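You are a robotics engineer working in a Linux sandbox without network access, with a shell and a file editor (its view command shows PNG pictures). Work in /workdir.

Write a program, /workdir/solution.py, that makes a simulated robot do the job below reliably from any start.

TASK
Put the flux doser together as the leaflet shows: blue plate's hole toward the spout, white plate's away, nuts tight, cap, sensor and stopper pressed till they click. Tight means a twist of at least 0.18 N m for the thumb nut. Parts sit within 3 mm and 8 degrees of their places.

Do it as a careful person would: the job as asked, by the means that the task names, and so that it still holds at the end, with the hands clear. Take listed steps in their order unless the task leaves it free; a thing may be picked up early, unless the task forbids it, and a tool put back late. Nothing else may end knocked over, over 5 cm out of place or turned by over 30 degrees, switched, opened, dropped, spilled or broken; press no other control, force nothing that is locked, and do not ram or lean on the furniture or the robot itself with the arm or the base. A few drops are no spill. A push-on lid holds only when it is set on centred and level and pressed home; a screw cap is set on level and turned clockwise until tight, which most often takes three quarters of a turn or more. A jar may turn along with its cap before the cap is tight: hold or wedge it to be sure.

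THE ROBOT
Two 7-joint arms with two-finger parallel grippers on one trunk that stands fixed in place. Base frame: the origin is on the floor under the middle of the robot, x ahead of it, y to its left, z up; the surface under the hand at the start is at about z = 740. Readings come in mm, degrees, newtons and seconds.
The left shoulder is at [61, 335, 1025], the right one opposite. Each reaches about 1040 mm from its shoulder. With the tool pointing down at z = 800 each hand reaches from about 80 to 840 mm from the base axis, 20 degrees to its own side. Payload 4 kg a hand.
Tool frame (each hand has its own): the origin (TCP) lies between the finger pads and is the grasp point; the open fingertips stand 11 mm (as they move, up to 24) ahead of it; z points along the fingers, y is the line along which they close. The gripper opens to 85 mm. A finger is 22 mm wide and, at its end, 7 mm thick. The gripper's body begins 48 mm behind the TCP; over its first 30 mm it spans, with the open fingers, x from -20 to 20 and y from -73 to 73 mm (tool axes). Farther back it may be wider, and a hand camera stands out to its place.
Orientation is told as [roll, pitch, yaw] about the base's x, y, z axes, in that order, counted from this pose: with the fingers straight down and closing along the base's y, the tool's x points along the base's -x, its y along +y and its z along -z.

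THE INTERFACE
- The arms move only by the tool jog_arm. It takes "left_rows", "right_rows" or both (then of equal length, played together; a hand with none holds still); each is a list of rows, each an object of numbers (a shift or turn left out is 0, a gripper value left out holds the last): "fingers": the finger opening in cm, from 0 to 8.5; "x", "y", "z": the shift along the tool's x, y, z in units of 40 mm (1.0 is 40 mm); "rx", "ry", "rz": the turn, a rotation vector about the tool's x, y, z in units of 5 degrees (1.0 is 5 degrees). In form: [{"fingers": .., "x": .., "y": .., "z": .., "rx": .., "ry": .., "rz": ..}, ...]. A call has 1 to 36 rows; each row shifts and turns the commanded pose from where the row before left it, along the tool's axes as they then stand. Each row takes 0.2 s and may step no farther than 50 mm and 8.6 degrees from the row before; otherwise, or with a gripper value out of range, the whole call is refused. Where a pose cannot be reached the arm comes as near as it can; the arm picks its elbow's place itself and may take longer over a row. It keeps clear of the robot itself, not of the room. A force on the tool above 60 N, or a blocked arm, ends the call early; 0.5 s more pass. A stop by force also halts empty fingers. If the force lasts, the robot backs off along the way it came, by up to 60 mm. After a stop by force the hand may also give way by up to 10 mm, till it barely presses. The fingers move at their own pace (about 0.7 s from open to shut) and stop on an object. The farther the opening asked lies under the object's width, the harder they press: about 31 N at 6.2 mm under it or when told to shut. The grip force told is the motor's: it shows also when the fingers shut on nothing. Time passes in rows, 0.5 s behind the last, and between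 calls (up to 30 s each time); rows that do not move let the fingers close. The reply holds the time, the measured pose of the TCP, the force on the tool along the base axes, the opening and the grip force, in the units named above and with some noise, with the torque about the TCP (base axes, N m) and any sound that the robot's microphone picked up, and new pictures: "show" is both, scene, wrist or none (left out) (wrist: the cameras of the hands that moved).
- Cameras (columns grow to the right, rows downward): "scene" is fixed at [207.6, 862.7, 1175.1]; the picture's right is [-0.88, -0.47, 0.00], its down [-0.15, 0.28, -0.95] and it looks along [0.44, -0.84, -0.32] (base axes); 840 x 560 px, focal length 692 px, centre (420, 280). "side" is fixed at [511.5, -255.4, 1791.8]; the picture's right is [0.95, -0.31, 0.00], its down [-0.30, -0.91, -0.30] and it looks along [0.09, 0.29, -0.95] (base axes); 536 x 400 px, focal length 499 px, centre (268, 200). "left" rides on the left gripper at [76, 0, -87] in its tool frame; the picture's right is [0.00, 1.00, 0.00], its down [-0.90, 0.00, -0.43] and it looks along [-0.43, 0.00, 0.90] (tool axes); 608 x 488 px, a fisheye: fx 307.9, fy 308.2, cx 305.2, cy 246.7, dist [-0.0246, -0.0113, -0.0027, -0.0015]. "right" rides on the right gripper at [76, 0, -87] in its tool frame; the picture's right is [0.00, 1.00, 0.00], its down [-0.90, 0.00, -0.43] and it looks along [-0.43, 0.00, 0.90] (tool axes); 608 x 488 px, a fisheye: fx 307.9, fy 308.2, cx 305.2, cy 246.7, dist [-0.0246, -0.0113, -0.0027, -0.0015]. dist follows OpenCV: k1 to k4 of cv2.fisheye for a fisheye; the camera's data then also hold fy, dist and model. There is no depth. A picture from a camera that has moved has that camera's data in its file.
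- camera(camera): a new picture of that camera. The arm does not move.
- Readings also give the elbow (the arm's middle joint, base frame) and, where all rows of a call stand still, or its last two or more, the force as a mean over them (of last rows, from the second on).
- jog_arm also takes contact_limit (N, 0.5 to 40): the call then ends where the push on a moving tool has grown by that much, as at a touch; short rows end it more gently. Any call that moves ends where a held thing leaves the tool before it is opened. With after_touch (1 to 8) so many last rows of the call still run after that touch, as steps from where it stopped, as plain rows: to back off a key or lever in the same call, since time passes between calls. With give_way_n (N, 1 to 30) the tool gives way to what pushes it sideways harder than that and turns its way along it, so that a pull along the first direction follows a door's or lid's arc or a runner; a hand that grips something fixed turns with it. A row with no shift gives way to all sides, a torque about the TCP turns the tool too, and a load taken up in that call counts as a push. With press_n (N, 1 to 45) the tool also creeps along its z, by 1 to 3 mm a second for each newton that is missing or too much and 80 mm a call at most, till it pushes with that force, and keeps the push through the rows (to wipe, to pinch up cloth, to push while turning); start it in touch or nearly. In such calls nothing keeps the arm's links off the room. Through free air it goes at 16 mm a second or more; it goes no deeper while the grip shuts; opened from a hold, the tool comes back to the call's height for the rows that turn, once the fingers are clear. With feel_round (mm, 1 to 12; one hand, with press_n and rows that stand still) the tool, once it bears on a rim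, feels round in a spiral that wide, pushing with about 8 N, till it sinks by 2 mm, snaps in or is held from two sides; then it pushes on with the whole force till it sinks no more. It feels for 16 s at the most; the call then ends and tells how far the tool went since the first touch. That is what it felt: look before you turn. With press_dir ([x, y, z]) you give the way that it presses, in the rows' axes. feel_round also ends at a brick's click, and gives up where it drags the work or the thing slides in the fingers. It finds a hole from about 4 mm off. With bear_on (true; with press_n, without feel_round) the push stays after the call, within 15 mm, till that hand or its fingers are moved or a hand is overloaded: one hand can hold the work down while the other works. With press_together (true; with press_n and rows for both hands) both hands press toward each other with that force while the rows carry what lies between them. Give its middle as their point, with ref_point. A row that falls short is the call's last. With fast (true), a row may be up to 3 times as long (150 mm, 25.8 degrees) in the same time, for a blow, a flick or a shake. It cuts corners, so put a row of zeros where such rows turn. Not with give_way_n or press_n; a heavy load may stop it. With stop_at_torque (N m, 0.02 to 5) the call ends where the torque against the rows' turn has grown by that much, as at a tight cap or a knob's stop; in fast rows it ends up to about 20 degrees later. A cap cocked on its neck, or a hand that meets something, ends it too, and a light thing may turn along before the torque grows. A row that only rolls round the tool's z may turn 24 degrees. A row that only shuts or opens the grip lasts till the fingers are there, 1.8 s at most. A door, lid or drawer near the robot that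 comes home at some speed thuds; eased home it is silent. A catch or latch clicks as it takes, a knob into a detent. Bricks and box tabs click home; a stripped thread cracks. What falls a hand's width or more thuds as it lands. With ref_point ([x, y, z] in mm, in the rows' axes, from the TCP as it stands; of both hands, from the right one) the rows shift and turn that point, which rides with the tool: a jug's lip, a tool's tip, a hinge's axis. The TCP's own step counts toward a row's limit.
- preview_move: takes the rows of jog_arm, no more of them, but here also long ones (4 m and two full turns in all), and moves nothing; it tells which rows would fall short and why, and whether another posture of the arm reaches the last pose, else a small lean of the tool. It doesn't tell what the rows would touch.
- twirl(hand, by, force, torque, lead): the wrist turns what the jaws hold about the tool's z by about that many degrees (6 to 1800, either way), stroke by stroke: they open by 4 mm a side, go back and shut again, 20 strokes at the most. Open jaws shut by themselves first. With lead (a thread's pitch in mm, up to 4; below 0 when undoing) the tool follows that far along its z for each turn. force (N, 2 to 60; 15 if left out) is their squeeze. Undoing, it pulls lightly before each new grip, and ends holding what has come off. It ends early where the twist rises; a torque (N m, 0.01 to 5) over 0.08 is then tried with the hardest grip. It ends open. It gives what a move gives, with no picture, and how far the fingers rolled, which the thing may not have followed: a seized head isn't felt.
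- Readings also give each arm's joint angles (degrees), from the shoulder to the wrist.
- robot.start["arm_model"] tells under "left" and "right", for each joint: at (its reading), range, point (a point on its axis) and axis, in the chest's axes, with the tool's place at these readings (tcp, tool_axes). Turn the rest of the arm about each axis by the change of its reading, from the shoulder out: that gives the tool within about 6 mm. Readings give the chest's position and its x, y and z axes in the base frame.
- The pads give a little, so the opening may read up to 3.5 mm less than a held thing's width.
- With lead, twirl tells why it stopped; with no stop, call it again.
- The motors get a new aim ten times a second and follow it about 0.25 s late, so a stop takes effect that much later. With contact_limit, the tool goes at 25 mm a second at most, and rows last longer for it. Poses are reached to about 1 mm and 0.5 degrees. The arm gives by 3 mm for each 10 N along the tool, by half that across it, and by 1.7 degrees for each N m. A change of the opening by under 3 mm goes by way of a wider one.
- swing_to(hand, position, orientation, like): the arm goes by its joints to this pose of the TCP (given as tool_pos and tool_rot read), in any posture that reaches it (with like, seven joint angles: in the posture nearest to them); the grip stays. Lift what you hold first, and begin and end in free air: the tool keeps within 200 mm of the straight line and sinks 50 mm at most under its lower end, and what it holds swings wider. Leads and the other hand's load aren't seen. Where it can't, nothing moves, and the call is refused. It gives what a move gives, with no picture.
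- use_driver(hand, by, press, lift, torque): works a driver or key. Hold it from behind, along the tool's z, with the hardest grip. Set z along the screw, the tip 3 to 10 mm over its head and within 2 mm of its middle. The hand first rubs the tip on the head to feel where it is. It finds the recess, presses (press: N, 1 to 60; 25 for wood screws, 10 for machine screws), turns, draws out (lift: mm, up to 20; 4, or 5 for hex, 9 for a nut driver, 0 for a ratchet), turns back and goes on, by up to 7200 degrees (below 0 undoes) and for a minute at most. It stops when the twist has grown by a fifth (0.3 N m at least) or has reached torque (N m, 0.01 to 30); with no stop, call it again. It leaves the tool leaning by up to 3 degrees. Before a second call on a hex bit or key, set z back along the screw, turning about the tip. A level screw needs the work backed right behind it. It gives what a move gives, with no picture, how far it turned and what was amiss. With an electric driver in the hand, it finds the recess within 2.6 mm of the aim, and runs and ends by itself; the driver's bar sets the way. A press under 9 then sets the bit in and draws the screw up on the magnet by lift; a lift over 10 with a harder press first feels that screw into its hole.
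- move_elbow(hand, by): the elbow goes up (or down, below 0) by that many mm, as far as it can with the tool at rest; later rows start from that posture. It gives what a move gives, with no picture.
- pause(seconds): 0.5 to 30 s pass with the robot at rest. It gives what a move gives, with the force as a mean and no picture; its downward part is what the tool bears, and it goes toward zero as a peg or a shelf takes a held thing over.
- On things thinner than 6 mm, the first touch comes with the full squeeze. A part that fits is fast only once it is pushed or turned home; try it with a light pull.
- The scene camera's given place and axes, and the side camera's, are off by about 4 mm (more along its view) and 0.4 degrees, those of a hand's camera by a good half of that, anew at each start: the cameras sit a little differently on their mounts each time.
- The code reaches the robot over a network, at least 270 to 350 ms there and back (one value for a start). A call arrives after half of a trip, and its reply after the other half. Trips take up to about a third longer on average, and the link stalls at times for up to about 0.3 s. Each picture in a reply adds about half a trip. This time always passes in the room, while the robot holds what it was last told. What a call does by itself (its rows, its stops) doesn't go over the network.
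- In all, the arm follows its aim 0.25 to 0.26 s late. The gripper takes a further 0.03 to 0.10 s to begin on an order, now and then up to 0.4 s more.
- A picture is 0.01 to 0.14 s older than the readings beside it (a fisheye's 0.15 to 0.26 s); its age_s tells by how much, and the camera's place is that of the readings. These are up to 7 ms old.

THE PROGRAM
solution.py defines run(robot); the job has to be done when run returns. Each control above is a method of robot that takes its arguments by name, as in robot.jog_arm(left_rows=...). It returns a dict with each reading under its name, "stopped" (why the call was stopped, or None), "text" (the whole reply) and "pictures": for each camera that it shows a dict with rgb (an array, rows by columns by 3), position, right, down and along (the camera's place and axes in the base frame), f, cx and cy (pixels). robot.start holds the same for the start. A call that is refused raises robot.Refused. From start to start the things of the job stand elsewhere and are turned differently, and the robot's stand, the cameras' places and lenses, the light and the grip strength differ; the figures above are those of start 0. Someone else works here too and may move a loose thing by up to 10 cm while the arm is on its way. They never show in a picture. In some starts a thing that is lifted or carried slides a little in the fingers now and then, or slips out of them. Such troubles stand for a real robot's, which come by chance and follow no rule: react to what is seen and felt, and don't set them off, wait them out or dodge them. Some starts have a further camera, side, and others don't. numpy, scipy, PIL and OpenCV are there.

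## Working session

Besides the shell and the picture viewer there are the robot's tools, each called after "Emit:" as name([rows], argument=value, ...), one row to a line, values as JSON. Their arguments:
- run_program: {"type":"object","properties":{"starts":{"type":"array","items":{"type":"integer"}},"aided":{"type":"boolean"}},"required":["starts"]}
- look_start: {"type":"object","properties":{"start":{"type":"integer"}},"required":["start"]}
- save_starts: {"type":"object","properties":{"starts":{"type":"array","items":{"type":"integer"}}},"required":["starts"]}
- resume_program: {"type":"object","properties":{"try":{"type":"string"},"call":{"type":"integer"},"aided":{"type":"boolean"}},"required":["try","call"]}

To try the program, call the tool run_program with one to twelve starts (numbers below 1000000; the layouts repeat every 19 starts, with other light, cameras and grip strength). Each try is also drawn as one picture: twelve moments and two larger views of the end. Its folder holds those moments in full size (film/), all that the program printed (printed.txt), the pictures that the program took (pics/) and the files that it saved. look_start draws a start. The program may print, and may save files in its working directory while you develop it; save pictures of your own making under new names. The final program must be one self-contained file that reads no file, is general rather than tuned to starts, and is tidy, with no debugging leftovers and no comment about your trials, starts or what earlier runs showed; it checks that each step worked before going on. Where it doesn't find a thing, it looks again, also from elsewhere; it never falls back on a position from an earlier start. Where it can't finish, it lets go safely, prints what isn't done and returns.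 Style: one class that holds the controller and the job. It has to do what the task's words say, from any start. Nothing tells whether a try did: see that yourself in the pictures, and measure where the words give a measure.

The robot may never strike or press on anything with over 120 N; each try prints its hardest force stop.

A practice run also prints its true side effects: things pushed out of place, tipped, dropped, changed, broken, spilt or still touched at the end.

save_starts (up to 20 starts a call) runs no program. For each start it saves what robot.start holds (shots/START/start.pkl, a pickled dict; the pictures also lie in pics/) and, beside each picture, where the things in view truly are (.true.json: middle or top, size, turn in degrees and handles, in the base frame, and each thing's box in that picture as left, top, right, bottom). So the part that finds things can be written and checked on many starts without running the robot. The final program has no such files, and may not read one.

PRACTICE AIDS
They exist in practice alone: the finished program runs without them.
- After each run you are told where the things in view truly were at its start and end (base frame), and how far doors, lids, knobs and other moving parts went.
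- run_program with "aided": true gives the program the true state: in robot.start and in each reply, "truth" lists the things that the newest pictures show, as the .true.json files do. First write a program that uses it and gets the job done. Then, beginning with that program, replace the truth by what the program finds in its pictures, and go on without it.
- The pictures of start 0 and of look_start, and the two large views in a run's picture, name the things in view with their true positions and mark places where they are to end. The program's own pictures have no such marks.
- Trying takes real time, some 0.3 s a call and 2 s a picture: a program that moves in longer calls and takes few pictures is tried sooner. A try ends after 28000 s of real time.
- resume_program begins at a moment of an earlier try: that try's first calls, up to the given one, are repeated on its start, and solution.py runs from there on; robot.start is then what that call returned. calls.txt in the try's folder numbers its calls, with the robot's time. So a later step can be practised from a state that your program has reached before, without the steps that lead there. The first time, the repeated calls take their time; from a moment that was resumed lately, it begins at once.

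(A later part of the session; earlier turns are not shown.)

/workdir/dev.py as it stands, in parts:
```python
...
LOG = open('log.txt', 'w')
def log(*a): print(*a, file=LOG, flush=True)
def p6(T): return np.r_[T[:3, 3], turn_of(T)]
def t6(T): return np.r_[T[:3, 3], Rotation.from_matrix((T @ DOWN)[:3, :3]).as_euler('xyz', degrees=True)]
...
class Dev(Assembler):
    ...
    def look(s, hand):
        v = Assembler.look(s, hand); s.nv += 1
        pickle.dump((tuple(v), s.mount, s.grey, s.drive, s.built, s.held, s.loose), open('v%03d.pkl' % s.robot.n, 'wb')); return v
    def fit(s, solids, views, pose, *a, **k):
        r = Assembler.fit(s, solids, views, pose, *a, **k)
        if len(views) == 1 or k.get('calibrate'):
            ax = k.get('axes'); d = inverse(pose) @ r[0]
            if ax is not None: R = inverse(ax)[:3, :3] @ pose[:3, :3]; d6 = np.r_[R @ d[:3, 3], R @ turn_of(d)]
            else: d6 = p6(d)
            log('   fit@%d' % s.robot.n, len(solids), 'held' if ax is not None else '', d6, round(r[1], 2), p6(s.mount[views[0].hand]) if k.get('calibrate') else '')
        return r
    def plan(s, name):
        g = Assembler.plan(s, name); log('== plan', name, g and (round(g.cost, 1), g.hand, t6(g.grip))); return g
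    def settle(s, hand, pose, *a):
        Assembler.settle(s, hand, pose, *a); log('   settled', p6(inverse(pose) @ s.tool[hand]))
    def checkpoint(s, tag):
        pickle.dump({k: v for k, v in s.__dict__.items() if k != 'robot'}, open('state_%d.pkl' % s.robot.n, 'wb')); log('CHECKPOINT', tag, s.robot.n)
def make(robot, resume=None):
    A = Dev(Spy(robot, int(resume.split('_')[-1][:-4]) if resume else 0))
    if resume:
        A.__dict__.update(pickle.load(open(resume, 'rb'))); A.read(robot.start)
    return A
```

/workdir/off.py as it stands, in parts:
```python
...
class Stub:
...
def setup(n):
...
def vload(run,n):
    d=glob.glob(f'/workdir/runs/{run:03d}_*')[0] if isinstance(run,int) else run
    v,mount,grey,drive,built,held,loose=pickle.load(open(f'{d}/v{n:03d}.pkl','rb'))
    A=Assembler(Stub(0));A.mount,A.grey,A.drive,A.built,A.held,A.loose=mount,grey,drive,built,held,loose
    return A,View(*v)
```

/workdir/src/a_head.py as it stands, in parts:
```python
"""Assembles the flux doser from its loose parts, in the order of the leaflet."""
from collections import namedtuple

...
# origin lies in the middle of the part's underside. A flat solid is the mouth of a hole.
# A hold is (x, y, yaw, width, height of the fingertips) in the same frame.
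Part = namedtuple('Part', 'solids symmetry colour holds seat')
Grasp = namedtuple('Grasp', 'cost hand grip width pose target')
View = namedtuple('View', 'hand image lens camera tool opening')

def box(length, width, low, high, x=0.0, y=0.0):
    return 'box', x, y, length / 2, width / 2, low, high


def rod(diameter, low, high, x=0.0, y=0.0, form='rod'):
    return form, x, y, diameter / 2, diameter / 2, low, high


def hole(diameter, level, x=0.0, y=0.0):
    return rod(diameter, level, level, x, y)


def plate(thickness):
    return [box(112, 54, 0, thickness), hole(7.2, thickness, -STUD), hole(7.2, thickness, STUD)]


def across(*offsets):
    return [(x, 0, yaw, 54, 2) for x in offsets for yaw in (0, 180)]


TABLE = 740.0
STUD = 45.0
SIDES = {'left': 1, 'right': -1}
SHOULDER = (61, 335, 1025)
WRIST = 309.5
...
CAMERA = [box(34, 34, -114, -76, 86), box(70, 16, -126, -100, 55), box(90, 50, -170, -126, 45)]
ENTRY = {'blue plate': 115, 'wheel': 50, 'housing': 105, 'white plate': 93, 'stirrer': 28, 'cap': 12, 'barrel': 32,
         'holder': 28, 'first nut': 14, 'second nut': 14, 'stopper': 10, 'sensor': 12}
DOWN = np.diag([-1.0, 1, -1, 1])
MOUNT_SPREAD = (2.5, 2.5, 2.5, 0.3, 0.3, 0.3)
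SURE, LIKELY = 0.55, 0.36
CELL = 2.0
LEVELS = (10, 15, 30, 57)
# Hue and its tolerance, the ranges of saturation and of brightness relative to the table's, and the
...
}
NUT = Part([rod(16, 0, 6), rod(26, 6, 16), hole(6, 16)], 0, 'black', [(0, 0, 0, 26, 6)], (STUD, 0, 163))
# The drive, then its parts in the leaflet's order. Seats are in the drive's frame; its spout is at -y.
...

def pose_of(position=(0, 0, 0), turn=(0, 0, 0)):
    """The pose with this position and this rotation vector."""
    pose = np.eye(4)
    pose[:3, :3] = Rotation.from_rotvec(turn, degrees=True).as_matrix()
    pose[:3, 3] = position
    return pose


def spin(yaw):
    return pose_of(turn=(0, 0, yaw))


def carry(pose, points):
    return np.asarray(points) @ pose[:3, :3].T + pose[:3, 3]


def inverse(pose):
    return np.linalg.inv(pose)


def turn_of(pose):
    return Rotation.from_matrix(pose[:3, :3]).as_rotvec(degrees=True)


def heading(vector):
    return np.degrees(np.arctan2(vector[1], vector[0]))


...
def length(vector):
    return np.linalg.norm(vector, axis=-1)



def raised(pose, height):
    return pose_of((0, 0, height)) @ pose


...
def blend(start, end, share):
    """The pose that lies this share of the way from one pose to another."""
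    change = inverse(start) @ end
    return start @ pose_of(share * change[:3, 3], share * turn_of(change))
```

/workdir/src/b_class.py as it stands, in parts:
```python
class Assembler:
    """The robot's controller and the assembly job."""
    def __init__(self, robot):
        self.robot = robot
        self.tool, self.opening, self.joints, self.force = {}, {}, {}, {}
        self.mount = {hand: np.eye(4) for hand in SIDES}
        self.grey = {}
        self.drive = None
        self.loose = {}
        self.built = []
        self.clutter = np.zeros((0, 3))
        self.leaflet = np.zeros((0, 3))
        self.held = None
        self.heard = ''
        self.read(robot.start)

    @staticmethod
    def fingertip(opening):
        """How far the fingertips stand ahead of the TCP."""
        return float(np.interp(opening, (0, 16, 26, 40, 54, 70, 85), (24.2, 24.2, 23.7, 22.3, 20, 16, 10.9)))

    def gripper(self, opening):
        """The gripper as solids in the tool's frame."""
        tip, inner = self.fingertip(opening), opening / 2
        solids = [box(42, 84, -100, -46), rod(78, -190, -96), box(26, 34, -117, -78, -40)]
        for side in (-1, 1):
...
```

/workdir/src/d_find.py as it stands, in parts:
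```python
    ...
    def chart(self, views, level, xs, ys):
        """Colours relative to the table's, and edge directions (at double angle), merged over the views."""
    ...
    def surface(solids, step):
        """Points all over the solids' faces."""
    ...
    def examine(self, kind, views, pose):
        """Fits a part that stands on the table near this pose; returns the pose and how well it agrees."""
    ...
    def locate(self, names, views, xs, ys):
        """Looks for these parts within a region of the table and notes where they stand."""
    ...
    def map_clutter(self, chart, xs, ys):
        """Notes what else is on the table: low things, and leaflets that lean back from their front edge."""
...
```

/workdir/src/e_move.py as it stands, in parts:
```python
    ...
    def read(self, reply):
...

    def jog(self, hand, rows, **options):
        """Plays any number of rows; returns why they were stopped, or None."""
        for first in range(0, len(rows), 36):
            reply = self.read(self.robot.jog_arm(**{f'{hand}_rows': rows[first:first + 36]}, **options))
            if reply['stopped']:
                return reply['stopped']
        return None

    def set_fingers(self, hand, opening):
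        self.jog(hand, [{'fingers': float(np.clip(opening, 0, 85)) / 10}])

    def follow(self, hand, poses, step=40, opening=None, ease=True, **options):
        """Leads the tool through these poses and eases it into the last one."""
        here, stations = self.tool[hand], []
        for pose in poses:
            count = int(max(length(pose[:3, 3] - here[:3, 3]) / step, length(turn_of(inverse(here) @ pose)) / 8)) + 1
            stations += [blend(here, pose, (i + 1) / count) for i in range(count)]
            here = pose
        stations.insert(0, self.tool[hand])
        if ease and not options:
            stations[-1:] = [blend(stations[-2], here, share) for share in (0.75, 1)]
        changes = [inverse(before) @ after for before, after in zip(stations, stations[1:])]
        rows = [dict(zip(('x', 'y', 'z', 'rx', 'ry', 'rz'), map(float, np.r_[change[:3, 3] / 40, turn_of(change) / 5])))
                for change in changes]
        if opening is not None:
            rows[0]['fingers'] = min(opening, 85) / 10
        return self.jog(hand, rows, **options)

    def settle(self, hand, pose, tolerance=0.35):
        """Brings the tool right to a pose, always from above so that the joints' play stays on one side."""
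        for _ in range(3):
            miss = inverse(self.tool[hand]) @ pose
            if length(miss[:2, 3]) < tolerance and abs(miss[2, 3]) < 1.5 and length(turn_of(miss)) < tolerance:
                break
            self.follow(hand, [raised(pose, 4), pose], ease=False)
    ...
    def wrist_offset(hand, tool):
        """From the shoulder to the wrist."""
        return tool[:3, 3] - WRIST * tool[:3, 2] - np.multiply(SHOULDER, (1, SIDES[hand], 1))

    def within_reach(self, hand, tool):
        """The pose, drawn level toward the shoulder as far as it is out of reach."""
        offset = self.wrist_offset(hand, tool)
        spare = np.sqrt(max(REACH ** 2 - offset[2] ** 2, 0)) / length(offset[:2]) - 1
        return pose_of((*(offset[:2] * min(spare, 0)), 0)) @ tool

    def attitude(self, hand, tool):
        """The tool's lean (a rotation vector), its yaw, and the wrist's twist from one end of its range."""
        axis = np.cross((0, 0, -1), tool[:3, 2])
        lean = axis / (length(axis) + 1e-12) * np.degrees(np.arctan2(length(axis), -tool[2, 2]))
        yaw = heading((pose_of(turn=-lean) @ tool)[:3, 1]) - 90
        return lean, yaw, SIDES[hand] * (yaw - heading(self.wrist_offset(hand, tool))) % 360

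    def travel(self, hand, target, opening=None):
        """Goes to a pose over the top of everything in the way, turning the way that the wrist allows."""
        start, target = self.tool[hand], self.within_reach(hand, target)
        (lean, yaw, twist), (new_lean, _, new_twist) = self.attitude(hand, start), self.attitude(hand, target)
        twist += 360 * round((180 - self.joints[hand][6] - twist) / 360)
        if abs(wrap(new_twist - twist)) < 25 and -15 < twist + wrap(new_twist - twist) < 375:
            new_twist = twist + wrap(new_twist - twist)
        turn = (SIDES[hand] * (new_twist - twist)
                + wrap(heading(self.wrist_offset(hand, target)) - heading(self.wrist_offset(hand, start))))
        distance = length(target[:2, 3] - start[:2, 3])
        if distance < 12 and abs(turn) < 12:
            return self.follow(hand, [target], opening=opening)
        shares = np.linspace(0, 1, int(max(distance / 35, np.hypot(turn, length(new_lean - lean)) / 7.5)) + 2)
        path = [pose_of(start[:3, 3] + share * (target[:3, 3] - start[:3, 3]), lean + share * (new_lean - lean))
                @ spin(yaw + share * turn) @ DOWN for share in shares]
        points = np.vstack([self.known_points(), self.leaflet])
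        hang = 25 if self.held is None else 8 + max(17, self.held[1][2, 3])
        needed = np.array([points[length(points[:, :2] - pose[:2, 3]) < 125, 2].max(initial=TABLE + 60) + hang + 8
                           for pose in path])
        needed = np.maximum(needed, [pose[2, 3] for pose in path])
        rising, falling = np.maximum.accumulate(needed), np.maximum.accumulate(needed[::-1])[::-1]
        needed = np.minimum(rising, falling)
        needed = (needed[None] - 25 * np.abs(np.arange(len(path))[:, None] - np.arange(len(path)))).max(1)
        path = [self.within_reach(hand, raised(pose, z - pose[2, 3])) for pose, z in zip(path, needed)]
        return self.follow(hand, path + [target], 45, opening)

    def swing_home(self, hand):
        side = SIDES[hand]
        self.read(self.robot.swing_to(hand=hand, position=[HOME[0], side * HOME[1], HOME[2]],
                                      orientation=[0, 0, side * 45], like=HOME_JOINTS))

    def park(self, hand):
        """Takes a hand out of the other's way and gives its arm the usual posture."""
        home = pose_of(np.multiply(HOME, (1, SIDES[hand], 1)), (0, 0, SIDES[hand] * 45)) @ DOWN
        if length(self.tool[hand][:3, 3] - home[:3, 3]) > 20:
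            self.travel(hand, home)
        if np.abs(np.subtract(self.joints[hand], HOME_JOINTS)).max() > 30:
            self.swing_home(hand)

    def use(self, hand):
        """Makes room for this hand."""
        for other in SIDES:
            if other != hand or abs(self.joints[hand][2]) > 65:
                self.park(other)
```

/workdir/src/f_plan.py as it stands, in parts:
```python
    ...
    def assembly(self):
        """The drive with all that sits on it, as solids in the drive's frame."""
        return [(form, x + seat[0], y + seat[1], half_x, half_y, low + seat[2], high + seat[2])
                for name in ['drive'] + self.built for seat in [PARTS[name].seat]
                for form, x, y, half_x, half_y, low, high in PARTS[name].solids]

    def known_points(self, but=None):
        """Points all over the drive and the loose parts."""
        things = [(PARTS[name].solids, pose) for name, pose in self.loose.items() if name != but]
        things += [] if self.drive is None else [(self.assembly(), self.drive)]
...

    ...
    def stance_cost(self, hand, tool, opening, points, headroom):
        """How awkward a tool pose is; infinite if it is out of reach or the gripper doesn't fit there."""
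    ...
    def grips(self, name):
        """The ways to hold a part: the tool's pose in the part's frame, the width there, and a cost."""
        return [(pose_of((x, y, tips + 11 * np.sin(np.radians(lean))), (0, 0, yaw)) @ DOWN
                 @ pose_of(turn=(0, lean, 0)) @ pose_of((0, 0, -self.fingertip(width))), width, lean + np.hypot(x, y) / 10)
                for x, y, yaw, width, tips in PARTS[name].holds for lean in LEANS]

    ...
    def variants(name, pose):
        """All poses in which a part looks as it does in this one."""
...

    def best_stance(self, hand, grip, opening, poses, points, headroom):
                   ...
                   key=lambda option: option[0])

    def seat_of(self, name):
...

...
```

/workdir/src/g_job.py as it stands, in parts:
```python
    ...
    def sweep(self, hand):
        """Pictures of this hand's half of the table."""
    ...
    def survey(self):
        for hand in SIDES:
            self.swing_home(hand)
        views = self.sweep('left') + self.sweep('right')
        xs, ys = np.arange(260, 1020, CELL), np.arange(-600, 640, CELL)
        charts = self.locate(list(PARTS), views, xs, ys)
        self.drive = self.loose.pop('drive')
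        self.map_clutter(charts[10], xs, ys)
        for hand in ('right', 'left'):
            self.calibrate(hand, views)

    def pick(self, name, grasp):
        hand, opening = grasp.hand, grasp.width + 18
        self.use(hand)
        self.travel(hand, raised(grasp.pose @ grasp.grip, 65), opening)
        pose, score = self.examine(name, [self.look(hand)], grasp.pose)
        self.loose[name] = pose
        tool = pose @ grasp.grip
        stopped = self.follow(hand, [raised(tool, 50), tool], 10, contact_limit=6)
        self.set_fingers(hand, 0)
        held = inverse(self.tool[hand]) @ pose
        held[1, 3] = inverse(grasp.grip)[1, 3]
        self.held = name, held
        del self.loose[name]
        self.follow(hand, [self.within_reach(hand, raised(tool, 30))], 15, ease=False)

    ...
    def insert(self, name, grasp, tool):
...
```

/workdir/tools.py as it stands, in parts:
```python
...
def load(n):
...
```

```bash
cd /workdir && python3 - <<'E'
s=open('src/a_head.py').read()
a=s.index("NUT = Part("); b=s.index("def pose_of")
s=s[:a]+'''NUT = Part([rod(16, 0, 6), rod(25.9, 6, 14.8), hole(5.9, 14.8)], 0, 'black', [(0, 0, 0, 26, 5)],
           (STUD, 0, 163), 14, 'screw')
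# The drive, then its parts in the leaflet's order. Sizes are those of the chamfered edges as a camera
# sees them. Seats are in the drive's frame, whose -y points to the spout.
PARTS = {
    'drive': Part([box(158.3, 108.3, 0, 10.2), box(111.2, 59.3, 10.2, 60.4), hole(9.5, 60.4, 0, -14.5),
                   rod(5.8, 60.4, 174, -STUD), rod(5.8, 60.4, 174, STUD), box(8, 8, 60.4, 106), rod(5, 106, 119)]
                  + [hole(5.7, 10.2, x, y) for x in (-68.4, 68.4) for y in (-20, 20)],
                  360, 'grey', [], (0, 0, 0), 0, None),
    'blue plate': Part(plate(9.4) + [hole(11.9, 9.4), hole(9.3, 9.4, 0, -14.5)],
                       360, 'blue', across(-15, 15), (0, 0, 62), 115, 'rest'),
    'wheel': Part([rod(39.6, 0, 11.4), box(8.4, 8.4, 11.4, 11.4)]
                  + [hole(6.4, 11.4, x, y) for x, y in ((14.5, 0), (0, 14.5), (-14.5, 0), (0, -14.5))],
                  90, 'brown', [(0, 0, yaw, 40, 2) for yaw in range(0, 90, 15)], (0, 0, 72), 50, 'rest'),
    'housing': Part(plate(11.5) + [hole(41.8, 11.5)], 180, 'black', across(-15, 15), (0, 0, 72), 105, 'rest'),
    'white plate': Part(plate(9.4) + [hole(11.9, 9.4), hole(9.3, 9.4, 0, 14.5), hole(40.7, 15), hole(45.1, 15)],
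                        360, 'white', across(0, -15, 15) + [(0, 0, yaw, 46, 11) for yaw in (60, 90, 120, 240, 270, 300)],
                        (0, 0, 84), 93, 'rest'),
    'stirrer': Part([rod(18.7, 0, 15), box(8.4, 8.4, 15, 15), box(37.7, 2.8, 0, 11.8), box(2.8, 37.7, 0, 11.8)],
                    90, 'grey', [(0, 0, 45, 25, 7.5)], (0, 0, 94), 28, 'rest'),
    'cap': Part([rod(15.5, 0, 12.5)], 0, 'red', [(0, 0, 0, 16, 3)], (0, 0, 110.5), 12, 'click'),
    'barrel': Part([rod(51.8, 0, 53.5, form='glass'), hole(46.7, 53.5)], 0, 'clear', [(0, 0, 0, 52, 26)],
                   (0, 0, 94), 32, 'rest'),
    'holder': Part(plate(12.9) + [box(31.9, 40, 0, 12.9, 0, 37.9), hole(18.7, 12.9), hole(12.5, 12.9, 0, 42)],
                   360, 'green', across(-31, 31) + [(0, 44, yaw, 32, 2) for yaw in (90, 270)], (0, 0, 149), 28, 'rest'),
    'first nut': NUT,
    'second nut': NUT._replace(seat=(-STUD, 0, 163)),
    'stopper': Part([rod(17.4, 0, 10.5), rod(25.8, 10.5, 12.3), rod(15.1, 12.3, 28.4)], 0, 'yellow',
                    [(0, 0, 0, 16, 15.5)], (0, 0, 153), 10, 'click'),
    'sensor': Part([rod(11.8, 0, 14), rod(18.6, 14, 18.8), rod(15.9, 18.8, 49), rod(13.3, 49, 56.8)], 0, 'orange',
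                   [(0, 0, 0, 18, 24)], (0, 42, 149), 16, 'click'),
}


'''+s[b:]
a=s.index("ENTRY = {"); b=s.index("DOWN = np")
s=s[:a]+"TIGHT = 0.28\nTHREAD_PITCH = 1.0\n"+s[b:]
s=s.replace("'solids symmetry colour holds seat'","'solids symmetry colour holds seat entry fastening'")
s=s.replace("# A hold is (x, y, yaw, width, height of the fingertips) in the same frame.\n","# A hold is (x, y, yaw, width, height of the fingertips) in the same frame. A part's entry is the\n# height over its seat at which it first meets the drive.\n")
s=s.replace("View = namedtuple","Held = namedtuple('Held', 'name hand pose width target')\nView = namedtuple")
s=s.replace("    return [box(112, 54, 0, thickness), hole(7.2, thickness, -STUD), hole(7.2, thickness, STUD)]","    return [box(112.1, 54.1, 0, thickness), hole(6.8, thickness, -STUD), hole(6.8, thickness, STUD)]")
s=s.replace("from collections","import re\nfrom collections")
open('src/a_head.py','w').write(s)

s=open('src/b_class.py').read()
s=s.replace("        self.built = []\n","        self.last_seen = {}\n        self.built = []\n"); open('src/b_class.py','w').write(s)

s=open('src/e_move.py').read()
a=s.index("    def jog("); b=s.index("    @staticmethod\n    def wrist_offset")
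s=s[:a]+'''    def jog(self, hand, rows, **options):
        """Plays any number of rows; returns why they were stopped, or None."""
        for first in range(0, len(rows), 36):
            reply = self.read(self.robot.jog_arm(**{f'{hand}_rows': rows[first:first + 36]}, **options))
            if self.held and self.opening[self.held.hand] < self.held.width - 4:
                name, self.held = self.held.name, None
                self.last_seen[name] = self.tool[hand]
                raise RuntimeError(f'the {name} slipped out of the fingers')
            if reply['stopped']:
                return reply['stopped']
        return None

    def follow(self, hand, poses, step=45, opening=None, **options):
        """Sets the fingers if told to, then leads the tool through these poses, easing it in and out."""
        stations = [self.tool[hand]]
        for pose in poses:
            here = stations[-1]
            count = int(max(length(pose[:3, 3] - here[:3, 3]) / step, length(turn_of(inverse(here) @ pose)) / 8)) + 1
            stations += [blend(here, pose, (i + 1) / count) for i in range(count)]
        if not options:
            stations.insert(1, blend(*stations[:2], 0.3))
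            stations.insert(-1, blend(*stations[-2:], 0.75))
        rows = [] if opening is None else [{'fingers': min(opening, 85) / 10}]
        for before, after in zip(stations, stations[1:]):
            change = inverse(before) @ after
            rows.append(dict(zip(('x', 'y', 'z', 'rx', 'ry', 'rz'), [*change[:3, 3] / 40, *turn_of(change) / 5])))
        return self.jog(hand, [{key: float(value) for key, value in row.items()} for row in rows], **options)

    def go_to_level(self, hand, level, **options):
        """Moves the tool straight up or down."""
        tool = self.tool[hand]
        return self.follow(hand, [self.within_reach(hand, raised(tool, level - tool[2, 3]))], **options)

'''+s[b:]
a=s.index("        if distance < 12 and abs(turn) < 12:"); b=s.index("    def swing_home")
s=s[:a]+'''        shares = np.linspace(0, 1, int(max(distance / 35, np.hypot(turn, length(new_lean - lean)) / 7.5)) + 2)
        path = [pose_of(start[:3, 3] + share * (target[:3, 3] - start[:3, 3]), lean + share * (new_lean - lean))
                @ spin(yaw + share * turn) @ DOWN for share in shares]
        points = np.vstack([self.known_points(), self.leaflet])
        hang = max(25, length(self.held.pose[:3, 3]) + 4 if self.held else 0)
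        needed = np.array([points[length(points[:, :2] - pose[:2, 3]) < 125, 2].max(initial=TABLE + 58) + hang + 9
                           for pose in path])
        needed[0], needed[-1] = max(needed[0], start[2, 3]), max(needed[-1], target[2, 3])
        needed = np.minimum(np.maximum.accumulate(needed), np.maximum.accumulate(needed[::-1])[::-1])
        needed = (needed[None] - 28 * np.abs(np.arange(len(path))[:, None] - np.arange(len(path)))).max(1)
        path = [self.within_reach(hand, raised(pose, z - pose[2, 3])) for pose, z in zip(path, needed)]
        if distance < 12 and abs(turn) < 12:
            path = []
        if abs(self.opening[hand] - (opening or 0)) < 3:
            opening = None
        if self.follow(hand, path + [target], opening=opening) or length(self.tool[hand][:3, 3] - target[:3, 3]) > 15:
            raise RuntimeError(f'the {hand} hand was held up on its way')

'''+s[b:]
open('src/e_move.py','w').write(s)

s=open('src/f_plan.py').read()
a=s.index("    def plan(")
s=s[:a]+'''    def plan(self, name, pose):
        """The best grasp with which one hand can take a part from this pose to its seat, or None."""
        part, points = PARTS[name], np.vstack([self.known_points(name), self.leaflet])
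        best = Grasp(np.inf, *[None] * 5)
        for grip, width, cost in sorted(self.grips(name), key=lambda option: option[2]):
            upright = -grip[2, 2] > np.cos(np.radians(1 if part.fastening == 'screw' else 10))
            for hand in SIDES if upright and cost < best.cost and width != RING else ():
                picking, start = self.best_stance(hand, grip, width + 18, self.variants(name, pose), points, 15)
                if cost + picking < best.cost:
                    placing, seat = self.best_stance(hand, grip, width + 10, self.variants(name, self.seat_of(name)),
                                                     points, part.entry + 10)
                    if cost + picking + placing < best.cost:
                        best = Grasp(cost + picking + placing, hand, grip, width, start, seat)
        return best if best.hand else None

    def free_place(self, name, hand, grip, width, near):
        """A pose on a bare spot of the table where this hand can stand a part to be taken to its seat."""
        points = np.vstack([self.known_points(name), self.leaflet])
        spots = np.mgrid[380:740:15, -300:301:15].reshape(2, -1).T
        radius = length(self.surface(PARTS[name].solids, 10)[:, :2]).max()
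        room = cKDTree(np.vstack([points, self.clutter])[:, :2]).query(spots)[0] - radius
        stretch = {side: length(spots - np.multiply(SHOULDER[:2], (1, sign))) for side, sign in SIDES.items()}
        builder = min(SIDES, key=lambda side: length(self.wrist_offset(side, self.seat_of(name) @ DOWN)))
        usable = (room > 15) & (np.maximum(stretch[hand], stretch[builder]) < 690)
        cost = length(spots - near[:2, 3]) + 8 * np.maximum(0, 55 - room)
        for spot in spots[usable][np.argsort(cost[usable])][:30]:
            poses = [pose_of((*spot, TABLE), (0, 0, yaw)) for yaw in range(0, 360, 15)]
            costs = [self.stance_cost(hand, pose @ grip, width + 18, points, 60)
                     + length(turn_of(inverse(near) @ pose)) / 30 for pose in poses]
            if min(costs) < 25 and self.plan(name, poses[np.argmin(costs)]):
                return poses[np.argmin(costs)]
        return None

    def plan_relay(self, name, pose):
        """A grasp that takes a part to a spot from where it can be mounted, or None."""
        points = np.vstack([self.known_points(name), self.leaflet])
        options = []
        for grip, width, cost in self.grips(name):
            for hand in SIDES:
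                picking, start = self.best_stance(hand, grip, width + 18, self.variants(name, pose), points, 15)
                if picking < np.inf:
                    options.append(Grasp(cost + picking, hand, grip, width, start, None))
        for grasp in sorted(options, key=lambda option: option.cost)[:4]:
            place = self.free_place(name, grasp.hand, grasp.grip, grasp.width, grasp.pose)
            if place is not None:
                return grasp._replace(target=place)
        return None
'''
s=s.replace("lean + np.hypot(x, y) / 10)","\n                 lean + np.hypot(x, y) / 10 + 10 * (width == RING))").replace("width, \n","width,\n")
open('src/f_plan.py','w').write(s)
s=open('src/a_head.py').read().replace("STUD = 45.0\n","STUD = 45.0\nRING = 46\n").replace("(0, 0, yaw, 46, 11)","(0, 0, yaw, RING, 11)"); open('src/a_head.py','w').write(s)

s=open('src/g_job.py').read()
a=s.index("    def pick(")
s=s[:a]+'''    def search(self, name):
        """Looks for a part around where it was last seen, from two sides, then all over the table."""
        centre = self.last_seen.get(name, self.drive)
        hand = min(SIDES, key=lambda side: length(self.wrist_offset(side, pose_of(centre[:3, 3]) @ DOWN)))
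        self.use(hand)
        outward = heading(self.wrist_offset(hand, pose_of(centre[:3, 3]) @ DOWN))
        xs, ys = (np.arange(middle - 190, middle + 190, CELL) for middle in centre[:2, 3])
        views = []
        for twist in (90, 270):
            self.travel(hand, pose_of((*centre[:2, 3], TABLE + 225), (0, 0, outward + SIDES[hand] * twist)) @ DOWN, 85)
            views.append(self.look(hand))
            self.locate([name], views, xs, ys)
            if name in self.loose:
                return
        self.locate([name], views + self.sweep('left') + self.sweep('right'), *TABLE_GRID)
        if name not in self.loose:
            raise RuntimeError(f'the {name} is nowhere to be seen')

    def pick(self, name, grasp):
        """Takes a close look at a part and grips it."""
        hand = grasp.hand
        self.use(hand)
        self.travel(hand, raised(grasp.pose @ grasp.grip, 65), grasp.width + 18)
        pose, score = self.examine(name, [self.look(hand)], grasp.pose)
        self.last_seen[name] = self.loose.pop(name)
        if score < LIKELY:
            raise RuntimeError(f'the {name} is not where it was')
        if abs(turn_of(inverse(grasp.pose) @ pose)[2]) > 20 or length(pose[:3, 3] - grasp.pose[:3, 3]) > 12:
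            self.loose[name] = pose
            raise RuntimeError(f'the {name} lies differently than it seemed')
        tool = pose @ grasp.grip
        self.follow(hand, [self.within_reach(hand, raised(tool, 45)), tool], 10, contact_limit=5)
        if self.tool[hand][2, 3] > tool[2, 3] + 3:
            tips = [(0, side * (self.opening[hand] / 2 + 12), 10) for side in (-1, 1)]
            self.clutter = np.vstack([self.clutter, carry(tool, tips)])
            raise RuntimeError(f'something is in the way at the {name}')
        self.jog(hand, [{'fingers': 0}])
        if abs(self.opening[hand] - grasp.width) > 4:
            raise RuntimeError(f'the fingers missed the {name}')
        held = inverse(self.tool[hand]) @ pose
        held[1, 3] = inverse(grasp.grip)[1, 3]
        self.held = Held(name, hand, held, self.opening[hand], grasp.target)

    def measure_held(self, view):
        """Finds how the held part sits between the fingers; it may have slid or tipped there."""
        part, pose = PARTS[self.held.name], view.tool @ self.held.pose
        turn = 3 if part.symmetry else 0
        best = self.fit(part.solids, [view], pose, (2, 0.5, 0.3, 0, 0, turn), (4, 2.5, 1.5), view.tool)
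        if best[1] < 0.62:
            pads = view.tool @ pose_of((0, 0, self.fingertip(self.held.width) - 4))
            guesses = [pads @ pose_of((x, 0, z), (0, tip, 0)) @ inverse(pads) @ pose for x, z, tip in
                       ((0, 0, 0), (0, 4, 0), (0, 8, 0), (4, 2, 0), (-4, 2, 0), (0, 2, 10), (0, 2, -10))]
            pose, share = max((self.fit(part.solids, [view], guess, (3, 0.5, 3, 0.3, 5, turn), (8, 4, 2.5, 1.5), view.tool)
                               for guess in guesses), key=lambda result: result[1])
            if share > best[1] + 0.12:
                best = pose, share
        self.held = self.held._replace(pose=inverse(view.tool) @ best[0])

    def let_go(self, hand, level):
        """Opens the fingers a little and draws the hand up."""
        opening = self.held.width + 10 if self.held else None
        self.held = None
        self.go_to_level(hand, max(level, self.tool[hand][2, 3] + 25), step=30, opening=opening)

    def set_down(self, place):
        """Stands the held part on the table."""
        name, hand = self.held.name, self.held.hand
        self.travel(hand, raised(place @ inverse(self.held.pose), 30))
        self.measure_held(self.look(hand))
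        tool = place @ inverse(self.held.pose)
        self.follow(hand, [raised(tool, 15), raised(tool, -6)], 4, contact_limit=3)
        self.loose[name] = raised(place, 0)
        self.let_go(hand, self.tool[hand][2, 3] + 65)

    def fetch(self, name):
        """Takes a part in a hand that can mount it, by way of a nearer spot if need be."""
        if name not in self.loose:
            self.search(name)
        grasp = self.plan(name, self.loose[name])
        if grasp is None:
            relay = self.plan_relay(name, self.loose[name])
            if relay is None:
                raise RuntimeError(f'the {name} is out of reach')
            self.pick(name, relay)
            self.set_down(relay.target)
            grasp = self.plan(name, self.loose[name])
        self.pick(name, grasp)

    def aim(self):
        """Brings the held part over its seat; returns the tool's pose for the part to be home."""
        name, hand = self.held.name, self.held.hand
        seat = inverse(self.drive) @ self.held.target
        self.travel(hand, raised(self.held.target @ inverse(self.held.pose), PARTS[name].entry + 16))
        view = self.look(hand)
        self.measure_held(view)
        screen = PARTS[name].solids, view.tool @ self.held.pose
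        drive, share = self.fit(self.assembly(), [view], self.drive, (1, 1, 0, 0, 0, 0.3), (3, 2, 1.5), screens=[screen])
        if share < 0.4:
            drive = self.drive
        return drive @ seat @ inverse(self.held.pose)

    def lower(self, home, stop):
        """Lowers the held part, feeling it past every rim that it catches on, till it is within stop of home."""
        hand, entry = self.held.hand, PARTS[self.held.name].entry
        approach = [self.within_reach(hand, raised(home, entry + 6)), raised(home, entry + 2)]
        for _ in range(4):
            before = self.tool[hand][2, 3]
            bottom = pose_of((*self.tool[hand][:2, 3], home[2, 3] - 4)) @ pose_of(turn=turn_of(home))
            self.follow(hand, approach + [raised(home, -4)] if approach else [bottom], 5, contact_limit=7)
            if self.tool[hand][2, 3] - home[2, 3] > stop:
                self.jog(hand, [{}] * 3, press_n=10, feel_round=3)
            if self.tool[hand][2, 3] - home[2, 3] <= stop:
                return
            if not approach and self.tool[hand][2, 3] > before - 2:
                break
            approach = []
        raise RuntimeError(f'the {self.held.name} does not go in')

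    def press_till_click(self, home):
        hand = self.held.hand
        for force in (16, 24, 32):
            if re.search('heard:.*(snap|click)', self.heard):
                break
            self.jog(hand, [{}] * 5, press_n=force)
        if not re.search('heard:.*(snap|click)', self.heard):
            raise RuntimeError(f'the {self.held.name} did not click')

    def screw_down(self, name, hand, home):
        """Runs a nut down its stud in long strokes of the wrist, then tightens it."""
        self.held = None
        centred = pose_of((*self.seat_of(name)[:2, 3], self.tool[hand][2, 3]), (0, 0, self.attitude(hand, home)[1])) @ DOWN
        self.follow(hand, [centred], opening=35)
        for _ in range(8):
            spare = 150 - SIDES[hand] * self.joints[hand][6]
            forth = [{'rz': 4.7, 'z': THREAD_PITCH * 23.5 / 360 / 40}] * max(0, int(spare / 23.5))
            if self.jog(hand, [{'fingers': 2.3}] + forth, stop_at_torque=0.12):
                break
            self.jog(hand, [{'fingers': 3.5}] + [{'rz': -4.7}] * 12)
        for _ in range(4):
            reply = self.read(self.robot.twirl(hand=hand, by=900, torque=TIGHT, lead=THREAD_PITCH))
            if 'torque asked for' in reply['text']:
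                return
        raise RuntimeError(f'the {name} does not get tight')

    def is_seated(self, name, hand):
        """Whether a picture shows the part on its seat."""
        part = PARTS[name]
        screens = [(self.assembly(), self.drive)]
        _, share = self.fit(part.solids, [self.look(hand)], self.seat_of(name), (1, 1, 0.5, 0, 0, 2), (3, 2, 1.5))
        return share > 0.2

    def mount_held(self):
        """Puts the held part on its seat and makes it fast."""
        name, hand = self.held.name, self.held.hand
        fastening = PARTS[name].fastening
        home = self.aim()
        self.heard = ''
        self.lower(home, {'rest': 3, 'click': 5, 'screw': 9}[fastening])
        if fastening == 'click':
            self.press_till_click(home)
        if fastening == 'screw':
            self.screw_down(name, hand, home)
        self.let_go(hand, TABLE + 210)
        self.last_seen[name] = self.seat_of(name)
        if not self.is_seated(name, hand):
            raise RuntimeError(f'the {name} does not show on its seat')
        self.built.append(name)

    def back_off(self):
        """After a trouble, frees the hands and lifts them clear."""
        for hand in SIDES:
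            tool = self.tool[hand]
            if tool[2, 3] < TABLE + 210:
                holding = self.held and self.held.hand == hand
                near_drive = length(tool[:2, 3] - self.drive[:2, 3]) < 90
                level = TABLE + 215 if near_drive else max(tool[2, 3], TABLE + 95)
                self.go_to_level(hand, level, step=15, opening=None if holding else self.opening[hand] + 6)

    def install(self, name):
        """Mounts one part, trying again after troubles; returns whether it is in place."""
        for attempt in range(8):
            try:
                if attempt:
                    self.back_off()
                if not self.held:
                    self.fetch(name)
                self.mount_held()
                return True
            except (RuntimeError, self.robot.Refused) as trouble:
                print(f'Trouble: {trouble}.')
        return False
'''
s=s.replace("""        xs, ys = np.arange(260, 1020, CELL), np.arange(-600, 640, CELL)
        charts = self.locate(list(PARTS), views, xs, ys)""","        charts = self.locate(list(PARTS), views, *TABLE_GRID)").replace("self.map_clutter(charts[10], xs, ys)","self.map_clutter(charts[10], *TABLE_GRID)")
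open('src/g_job.py','w').write(s)
s=open('src/a_head.py').read().replace("LEVELS = (","TABLE_GRID = np.arange(260, 1020, CELL), np.arange(-600, 640, CELL)\nLEVELS = ("); open('src/a_head.py','w').write(s)
s=open('dev.py').read()
s=s.replace("def plan(s, name):\n        g = Assembler.plan(s, name); log('== plan', name, g and (round(g.cost, 1), g.hand, t6(g.grip))); return g","def pick(s, name, g):\n        log('== pick', name, round(g.cost, 1), g.hand, t6(g.grip), 'at', g.pose[:3, 3], 'to', g.target[:3, 3]); return Assembler.pick(s, name, g)")
a=s.index("    def settle"); b=s.index("    def checkpoint")
s=s[:a]+'''    def aim(s):
        home = Assembler.aim(s); log('   home', t6(home), 'held', t6(inverse(s.held.pose))); return home
'''+s[b:]
s=s.replace("s.built, s.held, s.loose)","s.built, s.held and tuple(s.held), s.loose)").replace("{k: v for k, v in s.__dict__.items() if k != 'robot'}","{k: v for k, v in s.__dict__.items() if k not in ('robot', 'held', 'heard')}")
s=s.replace("def p6(T)","_print = print\ndef print(*a, **k):\n    if 'file' not in k: log('!!', *a)\n    _print(*a, **k)\ndef p6(T)").replace("def log(*a): print(","def log(*a): _print(")
open('dev.py','w').write(s)
s=open('off.py').read().replace("A.built,A.held,A.loose=mount,grey,drive,built,held,loose","A.built,A.held,A.loose=mount,grey,drive,built,(Held(*held) if held and len(held)>2 else held and Held(held[0],v[0],held[1],v[5],None)),loose"); open('off.py','w').write(s)
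E
cat > x1.py <<'E'
def run(robot):
    A = make(robot); t0 = _time.time()
    try:
        A.survey(); A.checkpoint('survey')
        for name in list(PARTS)[1:]:
            if not A.install(name): print('FAILED', name); break
            A.checkpoint('%s real %d' % (name, _time.time() - t0))
        for h in SIDES: A.park(h)
    except Exception: traceback.print_exc(file=sys.stdout)
E
python3 build.py x1.py
cat > t8.py <<'E'
from off import *
for run,n in ((10,51),(10,65),(10,79),(10,92),(10,105),(10,119),(10,133),(11,148),(11,162),(11,183),(11,201),(11,213)):
    A,v=vload(run,n); A.mount=vload(11,157)[0].mount; h=A.held; P=PARTS[h.name]; t=3 if P.symmetry else 0
    a=A.fit(P.solids,[v],v.tool@h.pose,(2,.5,.3,0,0,t),(4,2.5,1.5),v.tool); b=A.fit(P.solids,[v],a[0],(3,.5,3,.3,5,t),(8,4,2.5,1.5),v.tool)
    f=lambda r:(np.r_[(inverse(v.tool)@r[0])[:3,3]-h.pose[:3,3],turn_of(inverse(v.tool)@r[0]@inverse(h.pose))],round(r[1],2))
    print(h.name,*f(a),*f(b))
for n in range(19,38):
    A=Assembler(Stub(n)); S=pickle.load(open(f'/tmp/state{n}.pkl','rb')); A.__dict__.update({k:S[k] for k in('drive','loose','clutter','leaflet','mount','grey')})
    _,V,_=setup(n); A.map_clutter(A.chart([v for t,v in V],10,*TABLE_GRID),*TABLE_GRID)
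    out=[];t0=time.time()
    for k in list(PARTS)[1:]:
        g=A.plan(k,A.loose[k])
        if g is None:
            r=A.plan_relay(k,A.loose[k])
            out.append('%s:%s'%(k[:4],'RELAY %s%d w%d lean%d %s'%(r.hand[0],r.cost,r.width,np.degrees(np.arccos(-r.grip[2,2]))+.5,r.target[:2,3].astype(int)) if r else 'NONE'))
        elif g.cost>20: out.append('%s:%s%d'%(k[:4],g.hand[0],g.cost))
        A.built.append(k);del A.loose[k]
    print(n,', '.join(out),int(time.time()-t0))
E
export OMP_NUM_THREADS=1 OPENBLAS_NUM_THREADS=1; python3 t8.py
```

```text
1041 lines
blue plate [-0.22  0.01 -0.13  0.    0.    0.02] 0.85 [-0.27  0.03 -0.22 -0.05 -0.2  -0.01] 0.87
wheel [ 0.21  0.22 -0.21  0.    0.    0.01] 0.76 [ 0.43  0.25 -0.53 -0.05  0.18  0.05] 0.75
housing [-0.03 -0.06 -0.11 -0.   -0.    0.1 ] 0.65 [-0.29 -0.23  0.24 -0.1  -0.73 -0.02] 0.69
white plate [-0.25  0.33 -0.56 -0.   -0.    0.05] 0.76 [-0.16  0.35 -0.72  0.03 -0.04  0.05] 0.77
stirrer [-0.08  0.33  0.09  0.    0.   -0.01] 0.73 [-0.58  0.38  0.88 -0.02  0.21 -0.12] 0.74
cap [-0.68  0.03 -0.06  0.    0.   -0.  ] 0.62 [-0.34  0.01 -0.76 -0.01 -1.32 -0.  ] 0.68
barrel [-0.21 -0.2  -0.29  0.   -0.    0.  ] 0.53 [ 0.12 -0.19 -0.66 -0.05  0.52  0.  ] 0.58
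holder [-0.66  0.24  0.19 -0.   -0.   -0.21] 0.71 [-0.66  0.25  0.24 -0.17 -0.07 -0.22] 0.71
first nut [-0.55  0.2   0.17 -0.   -0.    0.  ] 0.52 [-1.29  0.3   1.27 -0.01 -0.06  0.  ] 0.58
second nut [-0.37  0.17  0.09 -0.    0.   -0.  ] 0.52 [-1.79  0.38  1.93 -0.02 -0.86 -0.  ] 0.67
stopper [-0.43 -0.09 -0.03 -0.    0.    0.  ] 0.34 [-0.89 -0.01  1.56 -0.    3.89  0.  ] 0.61
sensor [-0.31  0.12 -0.04 -0.    0.   -0.  ] 0.34 [ 0.43  0.45 -1.26  0.02 -0.18 -0.  ] 0.39
19 blue:RELAY l9 w54 lean8 [440 210], barr:RELAY r17 w52 lean16 [ 725 -225] 3
20 hous:RELAY l22 w54 lean16 [485 180] 3
21  2
22 whit:RELAY l26 w46 lean16 [725 300] 3
23  2
24  2
25 blue:l34, cap:RELAY l18 w16 lean16 [590 105], firs:RELAY r9 w26 lean8 [ 635 -240] 4
26  2
27 whit:l37, cap:RELAY l17 w16 lean16 [725 300], seco:RELAY l10 w26 lean8 [725 195] 3
28 whee:l30, whit:RELAY l3 w54 lean0 [590  75], stir:RELAY l0 w25 lean0 [590 105], firs:RELAY r18 w26 lean16 [ 635 -240] 3
29 stir:RELAY l10 w25 lean8 [620  60] 3
30 stop:r25 2
31 whee:RELAY l16 w40 lean16 [590 255], whit:RELAY l16 w54 lean8 [725 165], firs:RELAY r16 w26 lean16 [ 560 -135], sens:r21 3
32 cap:RELAY l24 w16 lean24 [590 105], sens:RELAY r16 w18 lean16 [ 680 -180] 3
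33 hous:RELAY l15 w54 lean8 [530 255], whit:RELAY l32 w46 lean16 [545 300], hold:RELAY r3 w54 lean0 [ 575 -120], stop:RELAY r3 w16 lean0 [ 590 -105] 3
34  2
35 stir:RELAY l36 w25 lean32 [725 300], firs:RELAY r0 w26 lean0 [ 515 -180] 3
36  3
37 cap:RELAY l32 w16 lean32 [710 300] 2
```

```bash
cd /workdir; ls; ls src runs; wc -l src/*; cat build.py
```

```text
all.txt
base.py
build.py
bundle.py
dev.py
explore.py
o1.txt
o2.txt
off.py
pics
runs
shots
solution.py
src
start0
state_44.pkl
t1.py
t2.py
t3.py
t4.py
t5.py
t6.py
t7.py
t8.py
t_dims.py
tools.py
x1.py
x2.py
runs:
002_start0
003_start2
004_start2
005_start19
005_start20
005_start21
006_start22
006_start23
006_start24
006_start25
006_start26
006_start27
006_start28
006_start29
007_start30
007_start31
007_start32
007_start33
007_start34
007_start35
007_start36
007_start37
008_start2
009_start2
010_start2
011_start2

src:
a_head.py
b_class.py
c_vision.py
d_find.py
e_move.py
f_plan.py
g_job.py
  159 src/a_head.py
   35 src/b_class.py
  167 src/c_vision.py
  168 src/d_find.py
  116 src/e_move.py
  106 src/f_plan.py
  226 src/g_job.py
  977 total
import sys,glob
src=''.join(open(f).read() for f in sorted(glob.glob('/workdir/src/[a-y]*.py')))
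if len(sys.argv)>1: src+=open('/workdir/dev.py').read()+open(sys.argv[1]).read()
else: src+=open('/workdir/src/z_run.py').read()
compile(src,'solution.py','exec'); open('/workdir/solution.py','w').write(src); print(len(src.splitlines()),'lines')
```

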